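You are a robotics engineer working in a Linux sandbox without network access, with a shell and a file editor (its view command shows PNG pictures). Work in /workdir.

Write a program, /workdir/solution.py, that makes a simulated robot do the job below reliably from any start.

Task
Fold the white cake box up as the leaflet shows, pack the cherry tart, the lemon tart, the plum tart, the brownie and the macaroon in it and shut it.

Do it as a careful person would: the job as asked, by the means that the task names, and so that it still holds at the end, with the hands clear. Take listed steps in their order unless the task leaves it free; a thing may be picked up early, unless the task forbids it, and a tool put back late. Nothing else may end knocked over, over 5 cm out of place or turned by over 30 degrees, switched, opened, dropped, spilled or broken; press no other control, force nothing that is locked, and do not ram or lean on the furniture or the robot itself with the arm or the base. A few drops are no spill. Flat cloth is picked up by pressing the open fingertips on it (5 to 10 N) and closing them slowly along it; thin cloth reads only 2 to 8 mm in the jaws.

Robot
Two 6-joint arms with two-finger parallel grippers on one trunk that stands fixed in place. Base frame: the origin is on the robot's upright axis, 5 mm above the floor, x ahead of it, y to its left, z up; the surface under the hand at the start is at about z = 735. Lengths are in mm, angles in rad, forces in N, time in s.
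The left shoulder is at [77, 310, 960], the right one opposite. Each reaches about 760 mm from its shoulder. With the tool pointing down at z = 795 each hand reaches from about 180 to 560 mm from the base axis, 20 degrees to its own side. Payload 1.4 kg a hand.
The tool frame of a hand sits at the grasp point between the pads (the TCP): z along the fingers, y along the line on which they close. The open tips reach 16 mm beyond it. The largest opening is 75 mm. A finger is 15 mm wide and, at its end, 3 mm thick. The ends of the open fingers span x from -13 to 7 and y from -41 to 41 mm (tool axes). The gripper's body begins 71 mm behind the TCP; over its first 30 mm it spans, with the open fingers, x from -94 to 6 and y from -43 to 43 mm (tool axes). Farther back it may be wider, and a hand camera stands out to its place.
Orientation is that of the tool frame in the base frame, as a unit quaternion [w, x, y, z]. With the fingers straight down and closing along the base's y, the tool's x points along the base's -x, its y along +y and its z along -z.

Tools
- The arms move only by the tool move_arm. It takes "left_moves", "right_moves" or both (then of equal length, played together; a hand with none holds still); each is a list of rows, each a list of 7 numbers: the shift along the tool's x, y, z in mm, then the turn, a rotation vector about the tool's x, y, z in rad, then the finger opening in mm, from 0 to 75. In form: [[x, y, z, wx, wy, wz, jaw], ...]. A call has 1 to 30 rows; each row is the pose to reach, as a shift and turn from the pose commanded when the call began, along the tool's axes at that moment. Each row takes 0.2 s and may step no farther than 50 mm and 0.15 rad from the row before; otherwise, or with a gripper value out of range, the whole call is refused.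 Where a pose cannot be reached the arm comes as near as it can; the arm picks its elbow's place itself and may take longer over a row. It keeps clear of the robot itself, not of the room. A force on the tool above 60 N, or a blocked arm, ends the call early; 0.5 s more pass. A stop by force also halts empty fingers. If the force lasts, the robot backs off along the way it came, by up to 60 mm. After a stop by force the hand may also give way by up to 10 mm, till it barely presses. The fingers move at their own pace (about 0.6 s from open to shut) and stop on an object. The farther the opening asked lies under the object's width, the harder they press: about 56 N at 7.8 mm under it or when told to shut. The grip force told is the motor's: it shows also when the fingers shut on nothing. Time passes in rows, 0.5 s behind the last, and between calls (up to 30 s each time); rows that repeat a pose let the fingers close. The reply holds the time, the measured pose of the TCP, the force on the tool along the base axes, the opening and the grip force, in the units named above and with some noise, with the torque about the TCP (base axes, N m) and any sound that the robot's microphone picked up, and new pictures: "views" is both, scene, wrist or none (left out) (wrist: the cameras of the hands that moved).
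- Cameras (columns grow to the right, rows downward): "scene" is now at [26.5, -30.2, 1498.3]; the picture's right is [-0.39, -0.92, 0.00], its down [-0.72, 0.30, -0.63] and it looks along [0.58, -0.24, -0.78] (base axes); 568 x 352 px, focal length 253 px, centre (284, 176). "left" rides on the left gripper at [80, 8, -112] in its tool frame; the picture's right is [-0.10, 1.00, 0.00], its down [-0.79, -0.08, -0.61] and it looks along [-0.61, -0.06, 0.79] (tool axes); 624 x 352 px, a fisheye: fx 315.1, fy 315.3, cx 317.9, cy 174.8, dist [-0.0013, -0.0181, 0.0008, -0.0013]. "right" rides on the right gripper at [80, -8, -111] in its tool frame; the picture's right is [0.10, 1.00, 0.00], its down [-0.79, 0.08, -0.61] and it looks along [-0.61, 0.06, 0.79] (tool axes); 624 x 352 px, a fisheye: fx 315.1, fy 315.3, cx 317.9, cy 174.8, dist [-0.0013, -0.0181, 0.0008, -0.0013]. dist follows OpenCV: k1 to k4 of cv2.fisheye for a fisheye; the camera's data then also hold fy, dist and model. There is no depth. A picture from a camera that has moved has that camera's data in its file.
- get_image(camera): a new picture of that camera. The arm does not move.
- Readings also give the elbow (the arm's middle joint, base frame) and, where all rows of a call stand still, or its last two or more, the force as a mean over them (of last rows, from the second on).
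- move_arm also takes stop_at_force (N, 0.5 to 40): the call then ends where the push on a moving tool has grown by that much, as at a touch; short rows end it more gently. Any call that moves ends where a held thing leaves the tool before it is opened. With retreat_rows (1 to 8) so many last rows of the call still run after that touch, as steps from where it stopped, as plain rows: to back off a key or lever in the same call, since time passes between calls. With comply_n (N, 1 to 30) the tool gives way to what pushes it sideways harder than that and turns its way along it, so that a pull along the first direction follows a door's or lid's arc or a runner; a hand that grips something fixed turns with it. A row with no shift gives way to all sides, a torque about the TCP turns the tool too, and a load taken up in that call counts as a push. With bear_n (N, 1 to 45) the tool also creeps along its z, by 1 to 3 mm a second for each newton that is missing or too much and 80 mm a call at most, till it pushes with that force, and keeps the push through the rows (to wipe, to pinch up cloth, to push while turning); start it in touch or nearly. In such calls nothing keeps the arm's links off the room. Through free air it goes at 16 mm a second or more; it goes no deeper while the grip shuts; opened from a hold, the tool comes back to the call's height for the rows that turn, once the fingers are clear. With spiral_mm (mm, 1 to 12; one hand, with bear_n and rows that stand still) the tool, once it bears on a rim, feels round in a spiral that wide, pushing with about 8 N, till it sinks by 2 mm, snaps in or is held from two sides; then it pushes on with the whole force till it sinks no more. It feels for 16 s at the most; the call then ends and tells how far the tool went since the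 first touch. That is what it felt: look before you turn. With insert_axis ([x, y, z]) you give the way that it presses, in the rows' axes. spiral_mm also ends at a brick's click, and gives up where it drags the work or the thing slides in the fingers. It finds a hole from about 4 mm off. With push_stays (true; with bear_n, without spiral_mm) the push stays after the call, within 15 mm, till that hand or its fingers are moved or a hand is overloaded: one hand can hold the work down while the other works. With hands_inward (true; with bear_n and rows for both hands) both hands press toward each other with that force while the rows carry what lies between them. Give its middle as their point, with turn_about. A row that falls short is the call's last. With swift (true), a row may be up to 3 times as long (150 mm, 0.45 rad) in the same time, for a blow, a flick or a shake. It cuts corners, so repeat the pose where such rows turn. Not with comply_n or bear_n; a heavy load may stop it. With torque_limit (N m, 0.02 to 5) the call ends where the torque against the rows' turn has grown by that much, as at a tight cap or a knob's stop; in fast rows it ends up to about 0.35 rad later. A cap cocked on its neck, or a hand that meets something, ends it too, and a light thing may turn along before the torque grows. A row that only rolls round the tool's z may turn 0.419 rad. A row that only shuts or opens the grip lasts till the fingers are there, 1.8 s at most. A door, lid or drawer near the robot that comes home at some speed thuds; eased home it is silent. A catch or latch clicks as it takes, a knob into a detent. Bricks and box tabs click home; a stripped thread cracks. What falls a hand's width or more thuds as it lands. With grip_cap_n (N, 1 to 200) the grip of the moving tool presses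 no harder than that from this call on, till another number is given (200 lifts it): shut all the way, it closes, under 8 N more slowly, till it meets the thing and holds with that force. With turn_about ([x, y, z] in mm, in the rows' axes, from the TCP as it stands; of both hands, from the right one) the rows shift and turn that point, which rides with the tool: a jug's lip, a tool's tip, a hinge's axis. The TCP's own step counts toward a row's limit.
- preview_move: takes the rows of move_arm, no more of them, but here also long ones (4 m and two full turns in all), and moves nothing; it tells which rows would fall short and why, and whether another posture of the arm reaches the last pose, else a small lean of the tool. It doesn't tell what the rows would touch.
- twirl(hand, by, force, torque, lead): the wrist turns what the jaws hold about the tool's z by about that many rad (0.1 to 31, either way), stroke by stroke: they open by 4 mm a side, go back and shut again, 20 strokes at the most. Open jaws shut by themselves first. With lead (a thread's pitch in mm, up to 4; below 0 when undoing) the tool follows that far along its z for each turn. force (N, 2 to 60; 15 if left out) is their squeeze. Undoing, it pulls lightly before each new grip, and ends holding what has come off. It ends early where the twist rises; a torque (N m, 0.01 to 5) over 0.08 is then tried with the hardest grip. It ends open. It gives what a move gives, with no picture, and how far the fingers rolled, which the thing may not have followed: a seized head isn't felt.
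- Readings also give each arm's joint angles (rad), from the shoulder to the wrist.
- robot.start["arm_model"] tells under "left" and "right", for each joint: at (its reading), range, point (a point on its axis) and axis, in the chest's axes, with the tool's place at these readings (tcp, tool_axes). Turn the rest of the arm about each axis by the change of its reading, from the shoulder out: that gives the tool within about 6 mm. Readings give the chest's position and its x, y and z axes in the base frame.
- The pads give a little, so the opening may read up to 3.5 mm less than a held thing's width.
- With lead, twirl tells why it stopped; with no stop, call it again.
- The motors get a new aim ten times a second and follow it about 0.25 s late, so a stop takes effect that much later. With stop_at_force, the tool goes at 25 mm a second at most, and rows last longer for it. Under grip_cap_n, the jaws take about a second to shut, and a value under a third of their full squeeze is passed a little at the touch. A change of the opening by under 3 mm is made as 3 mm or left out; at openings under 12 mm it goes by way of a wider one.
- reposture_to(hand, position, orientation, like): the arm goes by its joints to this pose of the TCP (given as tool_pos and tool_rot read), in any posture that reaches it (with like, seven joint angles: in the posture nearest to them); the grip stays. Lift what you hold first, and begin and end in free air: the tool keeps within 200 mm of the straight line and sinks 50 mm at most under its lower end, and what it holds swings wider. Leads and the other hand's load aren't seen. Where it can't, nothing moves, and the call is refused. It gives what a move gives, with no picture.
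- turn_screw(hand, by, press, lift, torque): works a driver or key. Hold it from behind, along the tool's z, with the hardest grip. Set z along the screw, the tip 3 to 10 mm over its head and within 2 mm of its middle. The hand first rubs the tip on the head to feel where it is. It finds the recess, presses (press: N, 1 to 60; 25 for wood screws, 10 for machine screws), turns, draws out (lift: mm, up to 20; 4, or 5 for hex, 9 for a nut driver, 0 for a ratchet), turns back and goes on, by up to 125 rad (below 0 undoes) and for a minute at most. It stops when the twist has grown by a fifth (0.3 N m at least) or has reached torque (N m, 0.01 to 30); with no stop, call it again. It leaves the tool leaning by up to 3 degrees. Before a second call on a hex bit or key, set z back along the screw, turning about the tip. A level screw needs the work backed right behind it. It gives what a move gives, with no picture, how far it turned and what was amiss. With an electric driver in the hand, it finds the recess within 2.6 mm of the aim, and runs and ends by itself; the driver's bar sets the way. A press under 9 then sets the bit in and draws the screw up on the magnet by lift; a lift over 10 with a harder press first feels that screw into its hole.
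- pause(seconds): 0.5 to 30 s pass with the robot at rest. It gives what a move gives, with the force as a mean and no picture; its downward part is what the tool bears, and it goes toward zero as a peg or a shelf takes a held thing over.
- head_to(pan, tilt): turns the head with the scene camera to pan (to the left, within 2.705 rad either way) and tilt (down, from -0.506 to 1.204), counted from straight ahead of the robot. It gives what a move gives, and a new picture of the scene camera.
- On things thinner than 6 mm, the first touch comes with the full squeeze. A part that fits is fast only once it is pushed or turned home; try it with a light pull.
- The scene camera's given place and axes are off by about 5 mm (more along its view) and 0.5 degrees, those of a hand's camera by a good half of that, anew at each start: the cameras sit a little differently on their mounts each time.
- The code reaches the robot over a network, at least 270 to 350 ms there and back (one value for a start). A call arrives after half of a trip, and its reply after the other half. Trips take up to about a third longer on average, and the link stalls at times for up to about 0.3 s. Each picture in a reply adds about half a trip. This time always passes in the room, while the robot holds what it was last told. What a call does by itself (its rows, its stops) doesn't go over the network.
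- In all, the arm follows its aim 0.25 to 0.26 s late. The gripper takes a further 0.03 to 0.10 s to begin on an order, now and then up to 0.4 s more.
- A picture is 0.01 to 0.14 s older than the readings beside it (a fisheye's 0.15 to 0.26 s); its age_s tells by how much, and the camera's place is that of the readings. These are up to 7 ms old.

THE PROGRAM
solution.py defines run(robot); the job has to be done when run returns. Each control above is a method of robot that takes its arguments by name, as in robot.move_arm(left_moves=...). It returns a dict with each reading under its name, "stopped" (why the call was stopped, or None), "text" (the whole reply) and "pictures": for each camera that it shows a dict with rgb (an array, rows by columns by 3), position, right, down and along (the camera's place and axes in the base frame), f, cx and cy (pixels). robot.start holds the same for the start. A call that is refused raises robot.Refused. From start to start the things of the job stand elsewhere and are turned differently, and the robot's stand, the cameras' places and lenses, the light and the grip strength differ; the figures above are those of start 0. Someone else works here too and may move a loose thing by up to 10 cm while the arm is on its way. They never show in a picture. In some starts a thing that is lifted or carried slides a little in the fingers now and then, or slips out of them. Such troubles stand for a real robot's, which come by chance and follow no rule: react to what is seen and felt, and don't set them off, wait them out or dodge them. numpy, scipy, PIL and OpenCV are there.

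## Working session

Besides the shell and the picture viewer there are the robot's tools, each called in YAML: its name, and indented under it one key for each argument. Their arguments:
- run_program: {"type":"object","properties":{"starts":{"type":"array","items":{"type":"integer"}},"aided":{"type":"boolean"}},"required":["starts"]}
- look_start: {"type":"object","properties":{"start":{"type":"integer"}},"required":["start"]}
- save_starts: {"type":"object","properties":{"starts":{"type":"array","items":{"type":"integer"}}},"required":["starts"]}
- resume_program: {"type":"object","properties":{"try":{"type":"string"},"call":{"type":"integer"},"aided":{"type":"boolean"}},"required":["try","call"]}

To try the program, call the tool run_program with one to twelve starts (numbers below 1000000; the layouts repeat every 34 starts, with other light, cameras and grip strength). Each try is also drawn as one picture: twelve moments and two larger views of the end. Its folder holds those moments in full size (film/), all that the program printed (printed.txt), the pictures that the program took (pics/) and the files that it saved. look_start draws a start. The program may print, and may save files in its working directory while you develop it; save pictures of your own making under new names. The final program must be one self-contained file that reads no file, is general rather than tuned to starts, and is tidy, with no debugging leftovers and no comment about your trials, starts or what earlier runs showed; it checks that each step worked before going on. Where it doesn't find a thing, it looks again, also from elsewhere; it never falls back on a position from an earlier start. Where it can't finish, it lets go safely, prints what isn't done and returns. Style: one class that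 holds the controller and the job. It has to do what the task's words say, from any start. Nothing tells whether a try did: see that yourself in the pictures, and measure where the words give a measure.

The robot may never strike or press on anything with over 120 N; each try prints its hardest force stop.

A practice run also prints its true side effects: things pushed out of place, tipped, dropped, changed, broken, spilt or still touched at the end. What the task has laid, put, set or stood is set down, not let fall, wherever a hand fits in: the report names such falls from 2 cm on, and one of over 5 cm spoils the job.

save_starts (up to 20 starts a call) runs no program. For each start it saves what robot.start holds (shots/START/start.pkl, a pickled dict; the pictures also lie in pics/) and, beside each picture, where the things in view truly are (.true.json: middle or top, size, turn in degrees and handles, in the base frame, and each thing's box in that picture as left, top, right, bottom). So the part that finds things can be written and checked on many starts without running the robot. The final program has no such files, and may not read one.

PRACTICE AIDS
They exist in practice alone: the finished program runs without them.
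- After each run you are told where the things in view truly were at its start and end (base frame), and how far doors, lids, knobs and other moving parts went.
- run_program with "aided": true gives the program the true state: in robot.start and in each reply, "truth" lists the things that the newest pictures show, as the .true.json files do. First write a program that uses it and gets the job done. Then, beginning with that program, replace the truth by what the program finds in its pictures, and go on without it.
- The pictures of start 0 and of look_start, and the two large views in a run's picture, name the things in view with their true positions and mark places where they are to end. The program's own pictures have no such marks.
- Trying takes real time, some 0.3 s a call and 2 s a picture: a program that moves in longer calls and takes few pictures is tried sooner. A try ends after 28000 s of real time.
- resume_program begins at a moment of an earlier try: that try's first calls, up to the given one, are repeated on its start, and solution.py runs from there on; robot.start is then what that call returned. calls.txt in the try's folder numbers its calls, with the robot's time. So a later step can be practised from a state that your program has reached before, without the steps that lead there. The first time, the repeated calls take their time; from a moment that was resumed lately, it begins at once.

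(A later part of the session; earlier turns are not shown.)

```bash
cd /workdir; python3 dev/fake.py 18 | grep -E "^no|==|rror|roub|roll" | cut -c1-60
```

```text
  7 roll to 47 Mx 0.01: in [-133.5  -54.3] out [-133.5  -54.
 10 roll to 70 Mx 0.01: in [-163.7  -54.3] out [-118.1  -56.
 13 roll to 70 Mx 0.01: in [-163.6  -54.3] out [-118.1  -56.
 17 roll to 90 Mx 0.01: in [-172.1  -55.2] out [-129.5  -57.
 20 roll to 90 Mx 0.01: in [-172.   -55.2] out [-129.4  -57.
 23 roll to 105 Mx 0.01: in [-175.7  -56.2] out [-143.2  -58
 26 roll to 105 Mx 0.01: in [-175.8  -56.1] out [-143.3  -58
 30 roll to 120 Mx 0.01: in [-209.2  -68.9] out [-183.1  -69
 33 roll to 133 Mx 0.01: in [-228.3  -86. ] out [-213.7  -85
== start 18 time 112
```

run_program:
  starts: [18]
  aided: true

```text
start 18: the program ran to its end; ended at 134 s after 33 calls; force stops 0; side effects: cake box left side is still touched; picture: runs/022_start18/film.png
truly, at the start (base frame, mm): white cake box middle [329.0, -169.0, 743.0], turned -171.0 degrees; cherry tart middle [475.0, 95.0, 765.0], turned -101.0 degrees; white cake box inside top [330.0, -171.0, 745.0], turned -171.0 degrees; lemon tart middle [491.0, 173.0, 765.0], turned -64.0 degrees; plum tart middle [508.0, 251.0, 765.0], turned -27.0 degrees; brownie middle [556.0, 115.0, 766.0], turned -93.0 degrees; macaroon middle [574.0, 203.0, 766.0], turned -101.0 degrees; white cake box front wall middle [312.0, -63.0, 743.0], turned to -0.0 degrees (shut 90.0, open 0.0); white cake box wall top middle [308.0, -40.0, 743.0], turned to -0.0 degrees (shut 90.0, open 0.0); white cake box inner wall middle [304.0, -17.0, 743.0], turned to 0.0 degrees (shut 90.0, open 0.0); white cake box right front ear middle [196.0,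 -81.0, 743.0], turned to -0.0 degrees (shut 90.0, open 0.0); white cake box right side middle [214.0, -188.0, 743.0], turned to 0.0 degrees (shut 90.0, open 0.0); white cake box left front ear middle [427.0, -43.0, 743.0], turned to 0.0 degrees (shut 90.0, open 0.0); white cake box left side middle [445.0, -150.0, 743.0], turned to 0.0 degrees (shut 90.0, open 0.0); white cake box back wall middle [347.0, -275.0, 743.0], turned to -0.0 degrees (shut 90.0, open 0.0); white cake box right back ear middle [232.0, -293.0, 743.0], turned to 0.0 degrees (shut 90.0, open 0.0)
truly, at the end (base frame, mm): white cake box middle [322.0, -168.0, 743.0], turned -171.0 degrees; cherry tart middle [475.0, 95.0, 765.0], turned -101.0 degrees; white cake box inside top [322.0, -169.0, 745.0], turned -171.0 degrees; lemon tart middle [491.0, 173.0, 765.0], turned -64.0 degrees; plum tart middle [508.0, 251.0, 765.0], turned -27.0 degrees; brownie middle [556.0, 115.0, 766.0], turned -93.0 degrees; macaroon middle [574.0, 203.0, 766.0], turned -101.0 degrees; white cake box left side middle [411.0, -154.0, 763.0], turned to 107.1 degrees (shut 90.0, open 0.0); white cake box left back ear middle [429.0, -259.0, 763.0], turned to -4.1 degrees (shut 90.0, open 0.0); white cake box left front ear middle [397.0, -46.0, 763.0], turned to -4.2 degrees (shut 90.0, open 0.0); white cake box back wall middle [338.0, -274.0, 743.0], turned to 0.0 degrees (shut 90.0, open 0.0); white cake box front wall middle [306.0, -62.0, 743.0], turned to 0.0 degrees (shut 90.0, open 0.0); white cake box wall top middle [302.0, -38.0, 743.0], turned to -0.0 degrees (shut 90.0, open 0.0); white cake box inner wall middle [299.0, -15.0, 743.0], turned to -0.0 degrees (shut 90.0, open 0.0); white cake box right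 side middle [206.0, -185.0, 743.0], turned to 0.0 degrees (shut 90.0, open 0.0); white cake box left lid wing middle [460.0, -361.0, 743.0], turned to 0.0 degrees (shut 90.0, open 0.0)
truly, parts that move: white cake box front wall turns from 90 (shut) to 0 (open) degrees: -0 at the start, -0 to 0.1 on the way, 0 at the end; white cake box wall top turns from 90 (shut) to 0 (open) degrees: -0 at the start, -0 to -0 on the way, -0 at the end; white cake box inner wall turns from 90 (shut) to 0 (open) degrees: 0 at the start, 0 to 0 on the way, -0 at the end; white cake box right front ear turns from 90 (shut) to 0 (open) degrees: -0 at the start, -0 to -0 on the way, -0 at the end; white cake box right side turns from 90 (shut) to 0 (open) degrees: 0 at the start, 0 to 0 on the way, 0 at the end; white cake box left front ear turns from 90 (shut) to 0 (open) degrees: 0 at the start, -4.2 to 0 on the way, -4.2 at the end; white cake box left side turns from 90 (shut) to 0 (open) degrees: 0 at the start, 0 to 120 on the way, 107.1 at the end; white cake box back wall turns from 90 (shut) to 0 (open) degrees: -0 at the start, -0 to -0 on the way, 0 at the end
: in [-15.1   5.9] out [29.5 29.1] tilt 27.5 pitch 1.1 w 50.3 g 10.2 F [-0.5  5.7 20.5] sideL=40 
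    -> sideL=17 box[331, -169, 743] y-171 t0
 10 roll to 61[0.93] Mx 0.17: in [-29.    7.1] out [22.3 30.9] tilt 24.9 pitch 0.4 w 56.6 g 10.6 F [-0.2  3.7 24.2] sideL=61 
    -> sideL=29 box[330, -169, 743] y-171 t0
 13 roll to 70[0.76] Mx -0.06: in [-43.  -11.1] out [ 7.7 10.3] tilt 22.9 pitch 1.1 w 55.0 g 0.1 F [ 0.2  1.9 26.2] sideL=70 
    -> sideL=31 box[330, -169, 743] y-171 t0
 17 roll to 79[0.81] Mx 0.05: in [-30.5   4.3] out [10.5 22.5] tilt 24.0 pitch 0.1 w 44.9 g 1.5 F [ 1.5  2.8 26.6] sideL=86 
    -> sideL=44 box[330, -169, 743] y-171 t0
 20 roll to 90[0.82] Mx -0.15: in [-30.4   5. ] out [ 8.  22.3] tilt 24.3 pitch 0.2 w 42.1 g 0.0 F [ 0.4  3.6 24.7] sideL=90 
    -> sideL=48 box[331, -169, 743] y-171 t0
 23 roll to 105[0.84] Mx -0.03: in [-30.    4.6] out [ 0.2 18.1] tilt 24.2 pitch 0.0 w 33.1 g 0.2 F [-0.5  2.1 27.6] sideL=103 
    -> sideL=54 box[331, -169, 743] y-171 t0
 26 roll to 105[0.81] Mx -0.07: in [-28.8   4.6] out [ 1.  18.2] tilt 24.6 pitch 0.3 w 32.8 g 0.0 F [-0.1  3.3 25.7] sideL=103 
    -> sideL=60 box[331, -169, 743] y-171 t0
 30 roll to 120[0.48] Mx -0.02: in [-35.7  -5.2] out [-14.5   8.1] tilt 32.2 pitch 0.3 w 25.0 g 0.1 F [ 0.4  1.2 29. ] sideL=120 fearL=-1 bearL=-1 
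    -> sideL=66 fearL=-1 bearL=-1 box[332, -169, 743] y-171 t0
  !! stopped 33 stopped in row 22 (right hand): the arm was blocked; the commanded pose is now the measured one
Traceback (most recent call last):
  File "solution.py", line 743, in run
    try: exp(s)
         ~~~^^^
  File "solution.py", line 785, in exp
    R(100); R(70); R(70,wait=10); R(90); R(90); R(105); R(105,wait=10); R(120,most=35); R(135,most=45,inset=32)
                                                                                        ~^^^^^^^^^^^^^^^^^^^^^^
  File "solution.py", line 784, in <lambda>
    R=lambda *a,**k: rise(s,'right','sideL',41,1,0,*a,**k)
                     ~~~~^^^^^^^^^^^^^^^^^^^^^^^^^^^^^^^^^
  File "solution.py", line 773, in rise
    r=s.move(**{h:[at(t,path[0][1],press=press)._replace(jaw=roll[0].jaw)]*5+roll[1:]},speed=speed,hold=1,grip=cap,views='wrist'); tell(s,f'roll to {path[-1][2]:.0f}',h,name,r)
  File "solution.py", line 308, in move
    raise Trouble(f"a move ended early ({reply['stopped'] or 'out of reach'})")
<run_path>.Trouble: a move ended early (stopped in row 22 (right hand): the arm was blocked; the commanded pose is now the measured one)
```

```bash
cd /workdir; cat > dev/ortho.py <<'E'
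import sys,pickle,json; sys.path.insert(0,'/workdir'); sys.path.insert(0,'/workdir/dev')
import numpy as np, cv2, solution as S
from fake import Fake
ims=[]
for n in map(int,sys.argv[1:]):
    s=S.Dev(Fake(n)); s.truth_init(); z=s.x[2]; k=4.
    X,Y=np.meshgrid(np.arange(1050,50,-k),np.arange(650,-800,-k),indexing='ij'); P=np.stack([X,Y,X*0+z],-1)
    im=np.zeros(X.shape+(3,),np.uint8)
    for c in ('left','right','scene'):
        pic=s.robot.start['pictures'][c]; L=S.apply(S.inverse(s.camera(c,pic)),P); uv=S.project(pic,L)
        ok=(S.unit(L)[...,2]>.45)&(uv[...,0]>0)&(uv[...,1]>0)&(uv[...,0]<pic['rgb'].shape[1])&(uv[...,1]<351)&(S.sample(s.hidden(c,pic),uv)==0)
        im[ok]=S.sample(pic['rgb'],uv)[ok]
    px=lambda p:(int((650-p[1])/k),int((1050-p[0])/k))
    for name in S.NAMES: cv2.polylines(im,[np.array([px(p) for p in S.apply(s.box(),np.c_[S.PANELS[name][3],np.zeros(len(S.PANELS[name][3]))])])],True,(255,0,255))
    for y,c in ((300,(255,255,0)),(-300,(0,255,255))): cv2.circle(im,px((60,y)),int(500/k),c)
    cv2.putText(im,str(n),(3,15),0,.6,(255,255,0),2); ims.append(im)
while len(ims)%4: ims.append(im*0)
cv2.imwrite('/tmp/o.png',np.vstack([np.hstack(ims[i:i+4]) for i in range(0,len(ims),4)])[...,::-1])
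E
rm -f /tmp/*.png; python3 dev/ortho.py 0 7 33 3 9 1 21 23 14 19 11 26 8 27 16 22
```

```text
(no output)
```

View /tmp/o.png

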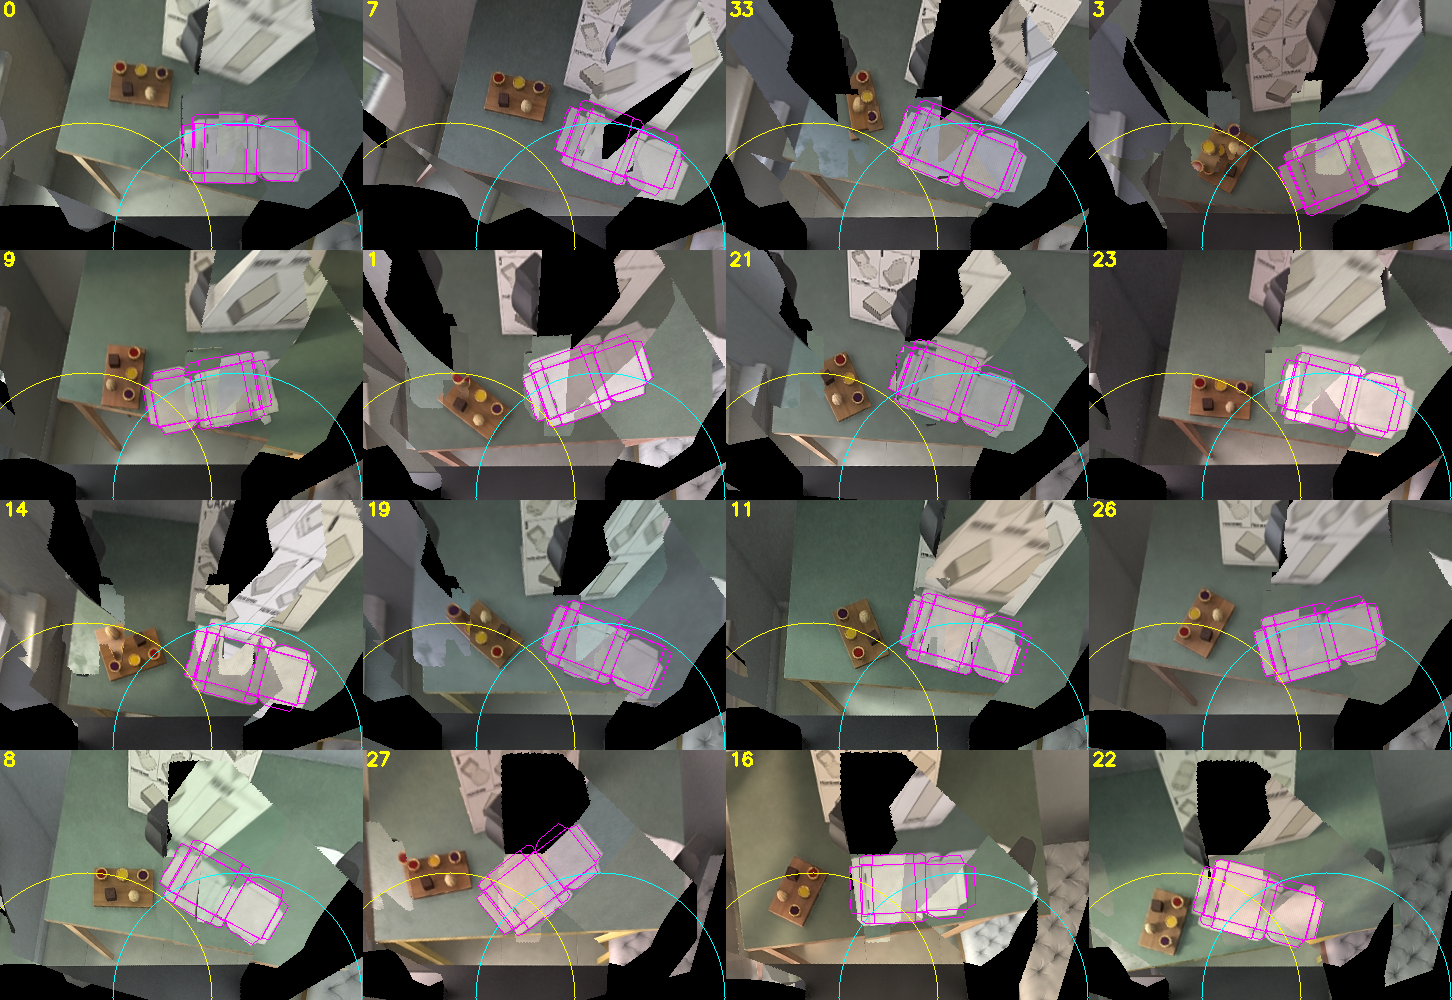

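```bash
cd /workdir; python3 - <<'E'
s=open('dev/dbg.py').read()
s=s.replace('''        super().__init__(robot); s.note(robot.start); s.log.append(('start',robot.start,None))
''','''        super().__init__(robot); s.resumed=False
        if 'STATE' in globals():
            import base64,zlib; st=pickle.loads(zlib.decompress(base64.b64decode(STATE))); s.__dict__.update(st); s.goal={h:Way(*g) for h,g in s.goal.items()}; s.resumed=True; s.reading.update(robot.start if not FAKE(s) else {})
        s.note(robot.start if not(s.resumed and FAKE(s)) else {}); s.log.append(('start',robot.start,None))
    def state(s):
        import copy; d={k:copy.deepcopy(v) for k,v in s.__dict__.items() if k not in('robot','log','rims','skin','hulls','goal','reading','resumed')}
        d['goal']={h:tuple(g) for h,g in s.goal.items()}; d['reading']={k:v for k,v in s.reading.items() if k not in('pictures','truth','text')}; return d
''')
s=s.replace("        r=super().call(name,**a); s.ncall+=1; s.note(r)\n","        pre=s.state(); r=super().call(name,**a); s.ncall+=1; s.note(r)\n")
s=s.replace("dict(x=s.x.copy(),","dict(pre=pre,n=s.ncall,x=s.x.copy(),")
s=s.replace("        pickle.dump(s.log,open('log.pkl','wb'))","        s.log.append(('end',{},dict(pre=s.state(),n=s.ncall+1))); pickle.dump(s.log,open('log.pkl','wb'))")
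s=s.replace("if FAKE(s): s.loosen(**{name:(path[-1][2]*.6,1)})","if FAKE(s): s.loosen(**{name:(path[-1][2]*.6,1)}); s.truth.setdefault(name,{})['now']=s.angle(name); s.tt[name]=0")
open('dev/dbg.py','w').write(s)
s=open('dev/fake.py').read()
s=s.replace("s.r['t']=0.\n","""s.r['t']=0.
        if hasattr(S,'STATE'):
            import base64,zlib; st=pickle.loads(zlib.decompress(base64.b64decode(S.STATE))); s.r=dict(st['reading'],text='',stopped=None); s.T={h:s.k.forward(h,st['aim'][h])[0] for h in S.HANDS}; s.a=dict(st['aim'])
""")
open('dev/fake.py','w').write(s)
E
cat > dev/mk.sh <<'E'
#!/bin/bash
# mk.sh [expfile] [run folder, call number to resume after]
cd /workdir; cat dev/p[0-9]*_*.py dev/dbg.py > dev/lib.py; cat dev/lib.py ${1:-dev/exp.py} > solution.py
if [ -n "$2" ]; then python3 - "$2" "$3" >> solution.py <<'P'
import sys,pickle,base64,zlib
L=pickle.load(open(sys.argv[1]+'/log.pkl','rb')); e=[e for _,_,e in L if e and e['n']==int(sys.argv[2])+1][0]
print('STATE=%r'%base64.b64encode(zlib.compress(pickle.dumps(e['pre']))))
P
fi
python3 -c "import solution"
E
cat >> dev/dbg.py <<'E'
def panel(s,name,**ang):
    x=s.x.copy()
    for k,v in ang.items(): x[CREASE[k]]=v
    return s.box()@s.panel_poses(x)[name]
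def axes(s,heading,lean=(0,0)): return s.at((0,0,0),heading,lean)[:3,:3]
def against(R,point,normal,depth=14,force=0.):
    P=np.array([[x,y,-d] for d in (0,depth) for x in (-6-.97*d,6) for y in (-2.5-.2*d,2.5+.2*d)])@R.T
    tip=point-normal*(P@normal).min(); M=pose(R,tip-R@TIP); F=-force*normal
    return Way(M,0.,np.r_[F,np.cross(point-M[:3,3],F)])
def hold(s,h,uv,heading,lean,press=25):
    R=axes(s,heading,lean); p=apply(s.box(),[*uv,3]); w=lambda z,f=0: against(R,p+UP*z,UP,0,f)
    r=s.travel(h,w(60).pose,0,hold=2,views='wrist'); s.see(r); p=apply(s.box(),[*uv,3])
    s.move(**{h:[w(6),w(-1)._replace(speed=30),w(0,press)]},speed=100,hold=1)
    return lambda: s.move(**{h:[w(0,4),w(4),w(70)]},speed=120)
def ear(s,h,name,heading,lean,top=118):
    R=axes(s,heading,lean); su=1 if name[-1]=='R' else -1; sv=-1 if name[0]=='f' else 1
    def w(a,f=0,out=0):
        M=panel(s,name,**{name:a}); return against(R,apply(M,[su*(96.5+25),sv*(83.2+32),-out]),-M[:3,2],14,f)
    r=s.travel(h,pose(p=[0,0,35])@w(0,0,8).pose,0,hold=2,views='wrist'); s.see(r)
    r=s.move(**{h:[w(0,0,8)]+[w(a,1+a/60) for a in np.linspace(0,top,9)]},speed=60,hold=5,views='wrist'); print(name,'at',s.tangles(),s.tbox(),s.box()[:3,:3].T@s.reading[h+'_ft_force'])
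    back=w(62,0,3)
    r=s.move(**{h:[w(90),back,Way(pose(p=[0,0,45])@back.pose)]},speed=100,hold=2,views='wrist'); s.truth_angles(); s.loosen(2,1); s.see(r); print('   ->',s.tangles(),s.tbox())
E
cat > dev/exp.py <<'E'
def exp(s):
    s.truth_init(); Dev.quiet=True
    s.travel('left',PARK['left'])
    calib(s,'right')
    for name,f,al,most in (('sideR',1,40,25),('sideL',-1,30,32)):
        for k in range(5):
            a=s.angle(name); rise(s,'right',name,41,f,al,88+most,most=most if a>24 else 25,press=24,wait=4*(a>24))
            if s.angle(name)>55: break
    s.travel('right',PARK['right']); calib(s,'left'); s.travel('left',PARK['left'])
    up=hold(s,'right',(0,35),0,(10,20))
    ear(s,'left','fearR',-70,(0,-10)); ear(s,'left','fearL',-70,(5,-15))
    s.travel('left',PARK['left']); up(); s.travel('right',PARK['right'])
    up=hold(s,'left',(0,-40),-10,(10,-20))
    ear(s,'right','bearR',50,(0,10)); ear(s,'right','bearL',50,(10,10))
    s.travel('right',PARK['right']); up()
    s.move(left=[s.goal['left']],views='both'); print(s.tangles())
E
bash dev/mk.sh; python3 dev/fake.py 28 | grep -E "^no|==|rror|roub|roll|line" | cut -c1-100
```

```text
  6 roll to 47 Mx -0.02: in [-10.  -57.1] out [-10.  -57.1] tilt 0.0 pitch 4.4 w 0.0 g 0.0 F [-0.2 -
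  9 roll to 76 Mx -0.01: in [-38.6 -68.9] out [  1.1 -53.7] tilt 20.9 pitch 4.5 w 42.6 g 0.0 F [-0.2
 13 roll to 112 Mx -0.01: in [-49.8 -74.3] out [-24.  -65.4] tilt 19.1 pitch 4.6 w 27.4 g 0.0 F [-0.
  File "/workdir/solution.py", line 749, in run
  File "/workdir/solution.py", line 814, in exp
  File "/workdir/solution.py", line 777, in rise
  File "/workdir/solution.py", line 285, in move
  File "/workdir/solution.py", line 273, in aims
    raise Trouble(f'the {hand} arm cannot reach a pose')
solution.Trouble: the right arm cannot reach a pose
== start 28 time 47
```

```bash
cd /workdir && ls dev && cat dev/p0_head.py dev/p1_arm.py
```

```text
an1.py
an2.py
an3.py
an4.py
base0.py
cam.py
dbg.py
exp.py
exp_stroke.py
fake.py
kin.py
lib.py
mk.sh
mont.py
old_p1.txt
ortho.py
p0_head.py
p1_arm.py
p2_see.py
p3_fold.py
reach.py
vis.py
"""Folds the cake box as its leaflet shows, packs the five pastries in it and shuts it.

Lengths are in mm and poses are 4x4 matrices. The box frame has its origin on the table under the
middle of the box's floor, u towards the box's right side, v towards its back and z up.
"""
from collections import namedtuple

import cv2
import numpy as np
from scipy.spatial import ConvexHull
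from scipy.spatial.distance import cdist
from scipy.spatial.transform import Rotation

HANDS = ('left', 'right')
UP = np.array([0., 0., 1.])


def rotation(vector):
    return cv2.Rodrigues(np.asarray(vector, float))[0]


def rotvec(matrix):
    return Rotation.from_matrix(matrix).as_rotvec()


def unit(v):
    v = np.asarray(v, float)
    return v / (np.linalg.norm(v, axis=-1, keepdims=True) + 1e-12)


def about(axis, degrees):
    return rotation(unit(axis) * np.radians(degrees))


def pose(R=np.eye(3), p=(0, 0, 0)):
    M = np.eye(4)
    M[:3, :3], M[:3, 3] = R, p
    return M


def inverse(M):
    return pose(M[:3, :3].T, -M[:3, :3].T @ M[:3, 3])


def apply(M, points):
    return np.asarray(points, float) @ M[:3, :3].T + M[:3, 3]


def nudged(M, twist):
    """The pose shifted by twist[:3] and turned on the spot by twist[3:]."""
    return pose(rotation(twist[3:]) @ M[:3, :3], M[:3, 3] + twist[:3])


def gap(A, B):
    """The twist that nudges pose A into pose B."""
    return np.r_[B[:3, 3] - A[:3, 3], rotvec(B[:3, :3] @ A[:3, :3].T)]


def inside(polygon, points):
    a = np.asarray(polygon, float)
    b = np.roll(a, -1, 0)
    x, y = points[:, 0, None], points[:, 1, None]
    cross = (b[:, 0] - a[:, 0]) * (y - a[:, 1]) / (b[:, 1] - a[:, 1] + 1e-12) + a[:, 0]
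    return (((a[:, 1] > y) != (b[:, 1] > y)) & (x < cross)).sum(1) % 2 == 1


def project(picture, points):
    """Pixels of points that are given in the camera's own frame."""
    x, y, z = points[..., 0], points[..., 1], points[..., 2]
    if picture.get('model') == 'fisheye':
        r = np.hypot(x, y) + 1e-9
        angle = np.arctan2(r, z)
        scale = angle * np.polyval([*picture['dist'][::-1], 1], np.minimum(angle, 1.4) ** 2) / r
    else:
        scale = 1 / np.maximum(z, 1.)
    return np.stack([picture['cx'] + picture['f'] * scale * x,
                     picture['cy'] + picture.get('fy', picture['f']) * scale * y], -1)


def rays(picture, pixels):
    """Unit rays through pixels, in the camera's own frame."""
    pixels = np.asarray(pixels, float)
    x = (pixels[..., 0] - picture['cx']) / picture['f']
    y = (pixels[..., 1] - picture['cy']) / picture.get('fy', picture['f'])
    if picture.get('model') != 'fisheye':
        return unit(np.stack([x, y, np.ones_like(x)], -1))
    angle = r = np.hypot(x, y) + 1e-9
    for _ in range(6):
        angle = r / np.polyval([*picture['dist'][::-1], 1], angle ** 2)
    return np.stack([np.sin(angle) * x / r, np.sin(angle) * y / r, np.cos(angle)], -1)


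def sample(image, pixels):
    pixels = np.asarray(pixels, np.float32)
    return cv2.remap(image, pixels[..., 0], pixels[..., 1], cv2.INTER_LINEAR, borderMode=cv2.BORDER_REPLICATE)


def corners(low, high):
    return np.array([[x, y, z] for x in (low[0], high[0]) for y in (low[1], high[1]) for z in (low[2], high[2])], float)


def blank_panels():
    """name: (parent, point on the crease, direction away from the crease, outline), on the flat blank."""
    def both(half):
        return half + [(-u, v) for u, v in half[::-1]]

    panels = {
        'floor': (None, None, None, both([(96.5, -86.5), (96.5, 86.5)])),
        'front': ('floor', (0, -86.5), (0, -1), both([(97.7, -127.7), (97.7, -86.5)])),
        'top': ('front', (0, -127.7), (0, -1), both([(93.7, -134.5), (93.7, -127.7)])),
        'inner': ('top', (0, -134.5), (0, -1), both([(37.5, -172.5), (37.5, -175.2), (72, -175.2), (72, -172.5),
                                                     (91.7, -172.5), (93, -134.5)])),
        'back': ('floor', (0, 86.5), (0, 1), both([(96.5, 86.5), (96.5, 127.5)])),
        'lid': ('back', (0, 127.5), (0, 1), both([(92.3, 127.5), (92.3, 290.5)])),
        'flap': ('lid', (0, 290.5), (0, 1), both([(86.2, 290.5), (75.2, 323.5)]))}
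    for name, s in (('R', 1), ('L', -1)):
        def mirrored(points):
            return [(s * u, v) for u, v in points][::s]

        panels['side' + name] = ('floor', (s * 96.5, 0), (s, 0), mirrored(
            [(96.5, -83.2), (137.5, -83.2), (137.5, 83.2), (96.5, 83.2)]))
        panels['fear' + name] = ('side' + name, (s * 117, -83.2), (0, -1), mirrored(
            [(99.8, -135.3), (124.3, -135.3), (135.4, -117.5), (135.4, -83.2), (99.8, -83.2)]))
        panels['bear' + name] = ('side' + name, (s * 117, 83.2), (0, 1), mirrored(
            [(99.5, 83.2), (135.4, 83.2), (135.4, 112.7), (124.3, 130.8), (99.5, 130.8)]))
        panels['wing' + name] = ('lid', (s * 92.3, 209), (s, 0), mirrored(
            [(92.3, 132), (102, 135.8), (111, 145.2), (118.3, 155.8), (124.8, 170), (124.8, 271), (92.3, 284)]))
    return panels


CARD = 3.
PANELS = blank_panels()
NAMES = list(PANELS)
SLOTS = [[(s * 36.5, -77.6), (s * 72.8, -77.6), (s * 72.8, -81.4), (s * 36.5, -81.4)][::s] for s in (1, -1)]

# The right arm at zero angles, from the chest; the left one is its mirror image.
AXIS_POINTS = np.array([[60, -300, 0], [80, -300, 0], [80, -300, 264], [20, -300, 509], [20, -300, 583],
                        [20, -300, 583]], float)
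AXES = np.array([[0, 0, 1], [0, 1, 0], [0, 1, 0], [0, 1, 0], [1, 0, 0], [0, 1, 0]], float)
TOOL = pose(about([1, 0, 0], -90), [64, -133.7, 583])
MIRROR = {'right': np.eye(4), 'left': np.diag([1., -1, 1, 1])}
SPAN = np.array([[-2.58, -1.53, .3, -1.535, .04, -2.055], [3.01, 2.05, 3.05, 1.535, 3.1, 2.055]])
STIFFNESS = np.array([68, 68, 68, 8.5, 8.5, 8.5]) * 1000
JOINT_LAG = np.array([.005, .011, .010, .008, .008, .008])

# In the tool frame: one finger with the jaws shut, the rest of the hand, and the end of the fingers.
FINGER = np.array([[6.5, 0, 16], [6.5, 2.5, 16], [-5.5, 0, 16], [-5.5, 2.5, 16], [7, 0, -66], [7, 25, -66],
                   [7, 25, -50], [7, 8, -12], [-56, 0, -36], [-56, 20, -40], [-94, 0, -55], [-94, 25, -55]], float)
BODY = [corners((-94, -45, -100), (7, 45, -62)), corners((-78, -34, -190), (-10, 34, -100)),
        corners((-10, -22, -126), (95, 22, -98))]
TIP = np.array([.5, 0, 16])

# A waypoint: true pose, jaw opening, the push to exert there (force and moment) and speed in mm a second.
Way = namedtuple('Way', 'pose jaw push speed', defaults=(None, np.zeros(6), None))

# Layout of the filter's state: the box's pose, each arm's joint offsets and remaining pose error,
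# the scene camera's pose error and the angles of the creases (degrees).
BOX = slice(0, 6)
OFFSETS = {'left': slice(6, 12), 'right': slice(18, 24)}
SLACK = {'left': slice(12, 18), 'right': slice(24, 30), 'scene': slice(30, 36)}
CREASE = {name: 35 + i for i, name in enumerate(NAMES) if i}
SLACK_SD = np.array([1.5, 1.5, 1.5, .006, .006, .006])


class Trouble(Exception):
    """A step that could not be done."""


class CakeBoxPacker:
    def __init__(self, robot):
        self.robot = robot
        self.reading = dict(robot.start)
        self.chest = np.array([0, 0, robot.start['chest position'][2]])
        self.mount = {hand: np.zeros(3) for hand in HANDS}
        self.x = np.zeros(35 + len(NAMES))
        offsets = [.015, .025, .025, .035, .035, .05]
        self.P = np.diag(np.r_[[300, 300, 12, .001, .001, 2], offsets, SLACK_SD, offsets, SLACK_SD,
                               [5, 5, 7, .009, .009, .009], [.01] * (len(NAMES) - 1)] ** 2)
        self.x[2] = 742.
        self.aim, self.goal = {}, {}
        for hand in HANDS:
            self.aim[hand], self.goal[hand] = self.joints(hand), Way(self.tool(hand), 75.)
        self.rims = self.rim_points()
        self.skin = self.skin_points()
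        self.hulls = [ConvexHull(part).equations for part in [FINGER] + BODY]
        self.scenery = {}

    # ------------------------------------------------------------------ kinematics

    def forward(self, hand, q):
        """The tool's pose at these joint angles, the Jacobian, and a point on each joint's axis."""
        R, t = np.eye(3), self.chest
        points, axes = np.empty((6, 3)), np.empty((6, 3))
        for i in range(6):
            points[i], axes[i] = R @ AXIS_POINTS[i] + t, R @ AXES[i]
            R = R @ rotation(AXES[i] * q[i])
            t = points[i] - R @ AXIS_POINTS[i]
        mirror = MIRROR[hand]
        tool = mirror @ pose(R, t) @ TOOL @ mirror
        points, axes = apply(mirror, points), apply(mirror, axes) * mirror[1, 1]
        return tool, np.vstack([np.cross(axes, tool[:3, 3] - points).T, axes.T]), points

    def solve(self, hand, target, leeway=0.):
        """The joint readings that truly put the tool at the target; None if there are none."""
        M = MIRROR[hand] @ nudged(target, -self.x[SLACK[hand]]) @ MIRROR[hand] @ inverse(TOOL)
        wrist = apply(M, AXIS_POINTS[5]) - self.chest - AXIS_POINTS[0]
        swing = np.arctan2(wrist[1], wrist[0])
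        R = rotation(-swing * UP) @ M[:3, :3]
        pitch, bend, roll = np.arctan2(R[0, 1], R[2, 1]), np.arccos(np.clip(R[1, 1], -1, 1)), np.arctan2(R[1, 0], -R[1, 2])
        pitch = (pitch + np.pi / 2) % (2 * np.pi) - np.pi / 2
        out, up = np.hypot(*wrist[:2]) - 20 - 74 * np.sin(pitch), wrist[2] - 74 * np.cos(pitch)
        upper, fore, kink = 264., np.hypot(60, 245), np.arctan2(60, 245)
        cosine = (out ** 2 + up ** 2 - upper ** 2 - fore ** 2) / (2 * upper * fore)
        if abs(cosine) > 1:
            return None
        elbow = np.arccos(cosine)
        shoulder = np.arctan2(out, up) - np.arctan2(fore * np.sin(elbow), upper + fore * cosine)
        q = np.array([swing, shoulder, elbow + kink, pitch - shoulder - elbow - kink, bend, roll]) - self.x[OFFSETS[hand]]
        return q if np.all((q > SPAN[0] - leeway) & (q < SPAN[1] + leeway)) else None

    def joints(self, hand):
        return np.delete(self.reading[hand + '_joint angles'], 2)

    def read_tool(self, hand):
        return pose(self.forward(hand, self.joints(hand))[0][:3, :3], self.reading[hand + '_tool_pos'])

    def tool(self, hand, x=None):
        """Where the tool truly is, as far as the filter knows."""
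        x = self.x if x is None else x
        q = self.joints(hand)
        bent = gap(self.forward(hand, q)[0], self.forward(hand, q + x[OFFSETS[hand]])[0])
        return nudged(nudged(self.read_tool(hand), bent), x[SLACK[hand]])

    # ------------------------------------------------------------------ motion

    def call(self, name, **arguments):
        before = {hand: self.read_tool(hand) for hand in HANDS}
        reply = getattr(self.robot, name)(**arguments)
        self.reading.update(reply)
        for hand in HANDS:
            moved = gap(before[hand], self.read_tool(hand))
            keep = np.exp(-np.linalg.norm(moved[:3]) / 200 - np.linalg.norm(moved[3:]))
            part = SLACK[hand]
            self.x[part] *= keep
            self.P[part] *= keep
            self.P[:, part] *= keep
            self.P[part, part] += np.diag((1 - keep ** 2) * SLACK_SD ** 2)
        return reply

    def rows(self, hand, ways, speed):
        """Waypoints cut into steps of one row each."""
        rows, here = [], self.goal[hand]
        for way in ways:
            way = way._replace(jaw=here.jaw if way.jaw is None else way.jaw)
            twist, stride = gap(here.pose, way.pose), .2 * (way.speed or speed)
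            count = int(np.ceil(max(np.linalg.norm(twist[:3]) / min(stride, 40), np.abs(way.push - here.push)[:3].max() / 8,
                                    np.linalg.norm(twist[3:]) / min(.12, stride / 120), 1)))
            rows += [Way(nudged(here.pose, twist * share), way.jaw, here.push + (way.push - here.push) * share)
                     for share in np.arange(1, count + 1) / count]
            here = way
        return rows

    def sprung(self, hand, q, push):
        """The command under which the soft joints rest at q and exert the push."""
        return q + push @ self.forward(hand, q)[1] / STIFFNESS if push.any() else q

    def aims(self, hand, rows):
        """The joint angles to command for the rows, each joint led by its friction."""
        aims, at, lead = [], self.joints(hand), 0.
        for row in rows:
            q = self.solve(hand, row.pose, leeway=.1)
            if q is None:
                raise Trouble(f'the {hand} arm cannot reach a pose')
            want = np.clip((q - at) / .003, -1, 1)
            lead = np.where(np.abs(want) > .1, want, .6 * lead)
            at = np.clip(at, q + (lead - 1) * JOINT_LAG, q + (lead + 1) * JOINT_LAG)
            aims.append(self.sprung(hand, q, row.push) + lead * JOINT_LAG)
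        return np.clip(aims, SPAN[0] + .004, SPAN[1] - .004)

    def move(self, speed=200., hold=0, views=None, grip=None, **ways):
        """Takes one or both hands through their waypoints, and holds the last for some rows."""
        rows = {hand: self.rows(hand, way, speed) for hand, way in ways.items()}
        count = max(map(len, rows.values())) + hold
        rows = {hand: own + own[-1:] * (count - len(own)) for hand, own in rows.items()}
        aims = {hand: np.vstack([self.aim[hand], self.aims(hand, own)]) for hand, own in rows.items()}
        poses = {hand: [self.forward(hand, q)[0] for q in own] for hand, own in aims.items()}
        places = [0.]
        for k in range(count):
            size = np.max([np.linalg.norm(gap(own[k], own[k + 1]).reshape(2, 3), axis=1) / [48, .144] for own in poses.values()])
            places += list(np.linspace(k, k + 1, int(size) + 2)[1:])
        for first in range(1, len(places), 30):
            part = places[first:first + 30]
            arguments = {'views': views} if views and part[-1] == count else {}
            if grip:
                arguments['grip_cap_n'] = grip
            sent = {hand: np.transpose([np.interp(part, range(count + 1), own) for own in aims[hand].T]) for hand in rows}
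            for hand in rows:
                back = inverse(self.forward(hand, self.aim[hand])[0])
                moves = [back @ self.forward(hand, q)[0] for q in sent[hand]]
                arguments[hand + '_moves'] = [[*map(float, M[:3, 3]), *map(float, rotvec(M[:3, :3])),
                                               float(rows[hand][int(np.ceil(place)) - 1].jaw)] for M, place in zip(moves, part)]
            reply = self.call('move_arm', **arguments)
            for hand in rows:
                self.aim[hand], self.goal[hand] = sent[hand][-1], rows[hand][int(np.ceil(part[-1])) - 1]
            if reply['stopped'] or 'out of reach' in reply['text']:
                for hand in rows:
                    self.aim[hand], self.goal[hand] = self.joints(hand), Way(self.tool(hand), self.goal[hand].jaw)
                raise Trouble(f"a move ended early ({reply['stopped'] or 'out of reach'})")
        return reply

    # ------------------------------------------------------------------ keeping clear

    @staticmethod
    def skin_points():
        """Points all over the flat blank, for each panel."""
        skin = {}
        for name, (_, _, _, outline) in PANELS.items():
            low, high = np.min(outline, 0) + .5, np.max(outline, 0) - .5
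            grid = np.stack(np.meshgrid(*(np.linspace(a, b, int((b - a) / 11) + 2) for a, b in zip(low, high))), -1)
            grid = grid.reshape(-1, 2)[inside(outline, grid.reshape(-1, 2))]
            skin[name] = np.c_[grid, np.full(len(grid), CARD / 2)]
        return skin

    def box_points(self, x=None):
        box = self.box(x)
        return np.vstack([apply(box @ M, self.skin[name]) for name, M in self.panel_poses(x).items()])

    def arm_points(self, hand, q=None):
        """Points that fill a hand, and points along its arm's links."""
        tool, _, joints = self.forward(hand, (self.joints(hand) if q is None else q) + self.x[OFFSETS[hand]])
        parts = np.vstack(self.hand_parts(self.goal[hand].jaw))
        return apply(tool, parts), np.linspace(joints[1:4], joints[2:5], 6).reshape(-1, 3)

    def clearance(self, hand, way, points):
        """How far the hand and its arm stay from the points, the table's top aside; negative if out of reach."""
        q = self.solve(hand, way.pose, leeway=.1)
        if q is None:
            return -1000.
        local = apply(inverse(way.pose), points)
        local = local[np.abs(local - [0, 0, -87]).max(1) < 170]
        finger = np.c_[local[:, 0], np.abs(local[:, 1]) - way.jaw / 2, local[:, 2]]
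        room = [(own @ hull[:, :3].T + hull[:, 3]).max(1).min(initial=60)
                for own, hull in zip([finger] + [local] * len(BODY), self.hulls)]
        parts, links = self.arm_points(hand, q)
        high = points[points[:, 2] > links[:, 2].min() - 110]
        room.append(cdist(links, high).min(initial=110) - 50)
        other_parts, other_links = self.arm_points(HANDS[hand == 'left'])
        room += [cdist(links, other_links).min() - 120, cdist(links, other_parts).min() - 80,
                 cdist(parts, other_links).min() - 80, cdist(parts, other_parts).min() - 50]
        parts = self.arm_points(hand, self.sprung(hand, q, way.push))[0]
        room.append(np.maximum(parts[:, 0] - 178, np.minimum(parts[:, 2] - self.chest[2] + 50, parts[:, 0] - 110)).min())
        return min(room)

    def ease(self, hand, way):
        """How far a waypoint lies inside the arm's reach, roughly in mm."""
        q = self.solve(hand, way.pose)
        if q is None:
            return -1000.
        both = np.array([q, self.sprung(hand, q, way.push)])
        return 300 * (np.minimum(both - SPAN[0], SPAN[1] - both) - [.03, .03, .12, .03, .08, .03]).min()

    def room(self, hand, ways, points):
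        """The least clearance and ease along some waypoints."""
        least = min(self.ease(hand, way) for way in ways)
        return least if least < 0 else min(least, *(self.clearance(hand, way, points) for way in ways))

    def obstacles(self, box=True):
        points = np.vstack([np.zeros((0, 3)), *self.scenery.values(), *([self.box_points()] if box else [])])
        return points[points[:, 2] > self.x[2] + 6]

    def lifted(self, hand, M, height):
        """The pose raised, and drawn in towards the shoulder as far as its reach needs."""
        inward = unit((apply(MIRROR[hand], AXIS_POINTS[0]) - M[:3, 3]) * [1, 1, 0])
        for shift in (0, 1, -1, 2, -2, 3, 4, 6):
            raised = pose(p=height * (UP + shift * inward / 8)) @ M
            if not height or self.ease(hand, Way(raised)) > 0:
                return raised
        return None

    def route(self, hand, target, jaw):
        """Waypoints up, across and down to the target that keep as clear of everything as can be."""
        here, points, routes = self.goal[hand], self.obstacles(), []
        for level in self.x[2] + np.array([45, 90, 140, 200, 260, 320]):
            ends = [self.lifted(hand, M, max(0., level - M[2, 3])) for M in (here.pose, target)]
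            if ends[0] is None or ends[1] is None:
                continue
            a, b = (self.solve(hand, M, leeway=.1) for M in ends)
            across = [Way(nudged(self.forward(hand, q + self.x[OFFSETS[hand]])[0], self.x[SLACK[hand]]), jaw)
                      for q in np.linspace(a, b, int(np.abs(b - a).max() / .1) + 2)[1:]]
            lowest = min(apply(way.pose, np.vstack(self.hand_parts(jaw)))[:, 2].min() for way in across) - self.x[2]
            room = min(lowest, *(self.clearance(hand, way, points) for way in across))
            routes.append((room, [Way(ends[0], here.jaw), *across, Way(target, jaw, speed=120)]))
            if room > 18:
                break
        room, ways = max(routes, key=lambda route: route[0], default=(-1, None))
        if room < 0:
            raise Trouble(f'there is no clear way for the {hand} hand')
        return ways

    def travel(self, hand, target, jaw=None, **options):
        jaw = self.goal[hand].jaw if jaw is None else jaw
        return self.move(**{hand: self.route(hand, target, jaw)}, **options)

    @staticmethod
    def downward(hand, point, roll=0., lean=0.):
        """Axes of a hand over a point: its camera turned by roll from the shoulder's side, its fingers leaning away."""
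        out = unit((point - apply(MIRROR[hand], AXIS_POINTS[0])) * [1, 1, 0])
        across = np.cross(UP, out)
        return about(across, -lean) @ about(UP, roll) @ np.array([-out, across, -UP]).T

    def vantage(self, hand, point, distance, rolls=(0, 40, -40, 80, -80)):
        """A clear pose from which the hand's camera sees the point, just above the fingertips."""
        points = self.obstacles()
        for lean in (0, 15, -15, 30, 45):
            for roll in rolls:
                R = self.downward(hand, point, roll, lean)
                M = pose(R, point - R @ ([80, 0, -112] + distance * unit([-.45, 0, 1])))
                if self.room(hand, [Way(M, 75.)], points) > 12:
                    return M
        raise Trouble(f'the {hand} camera cannot be brought to look at a place')
```

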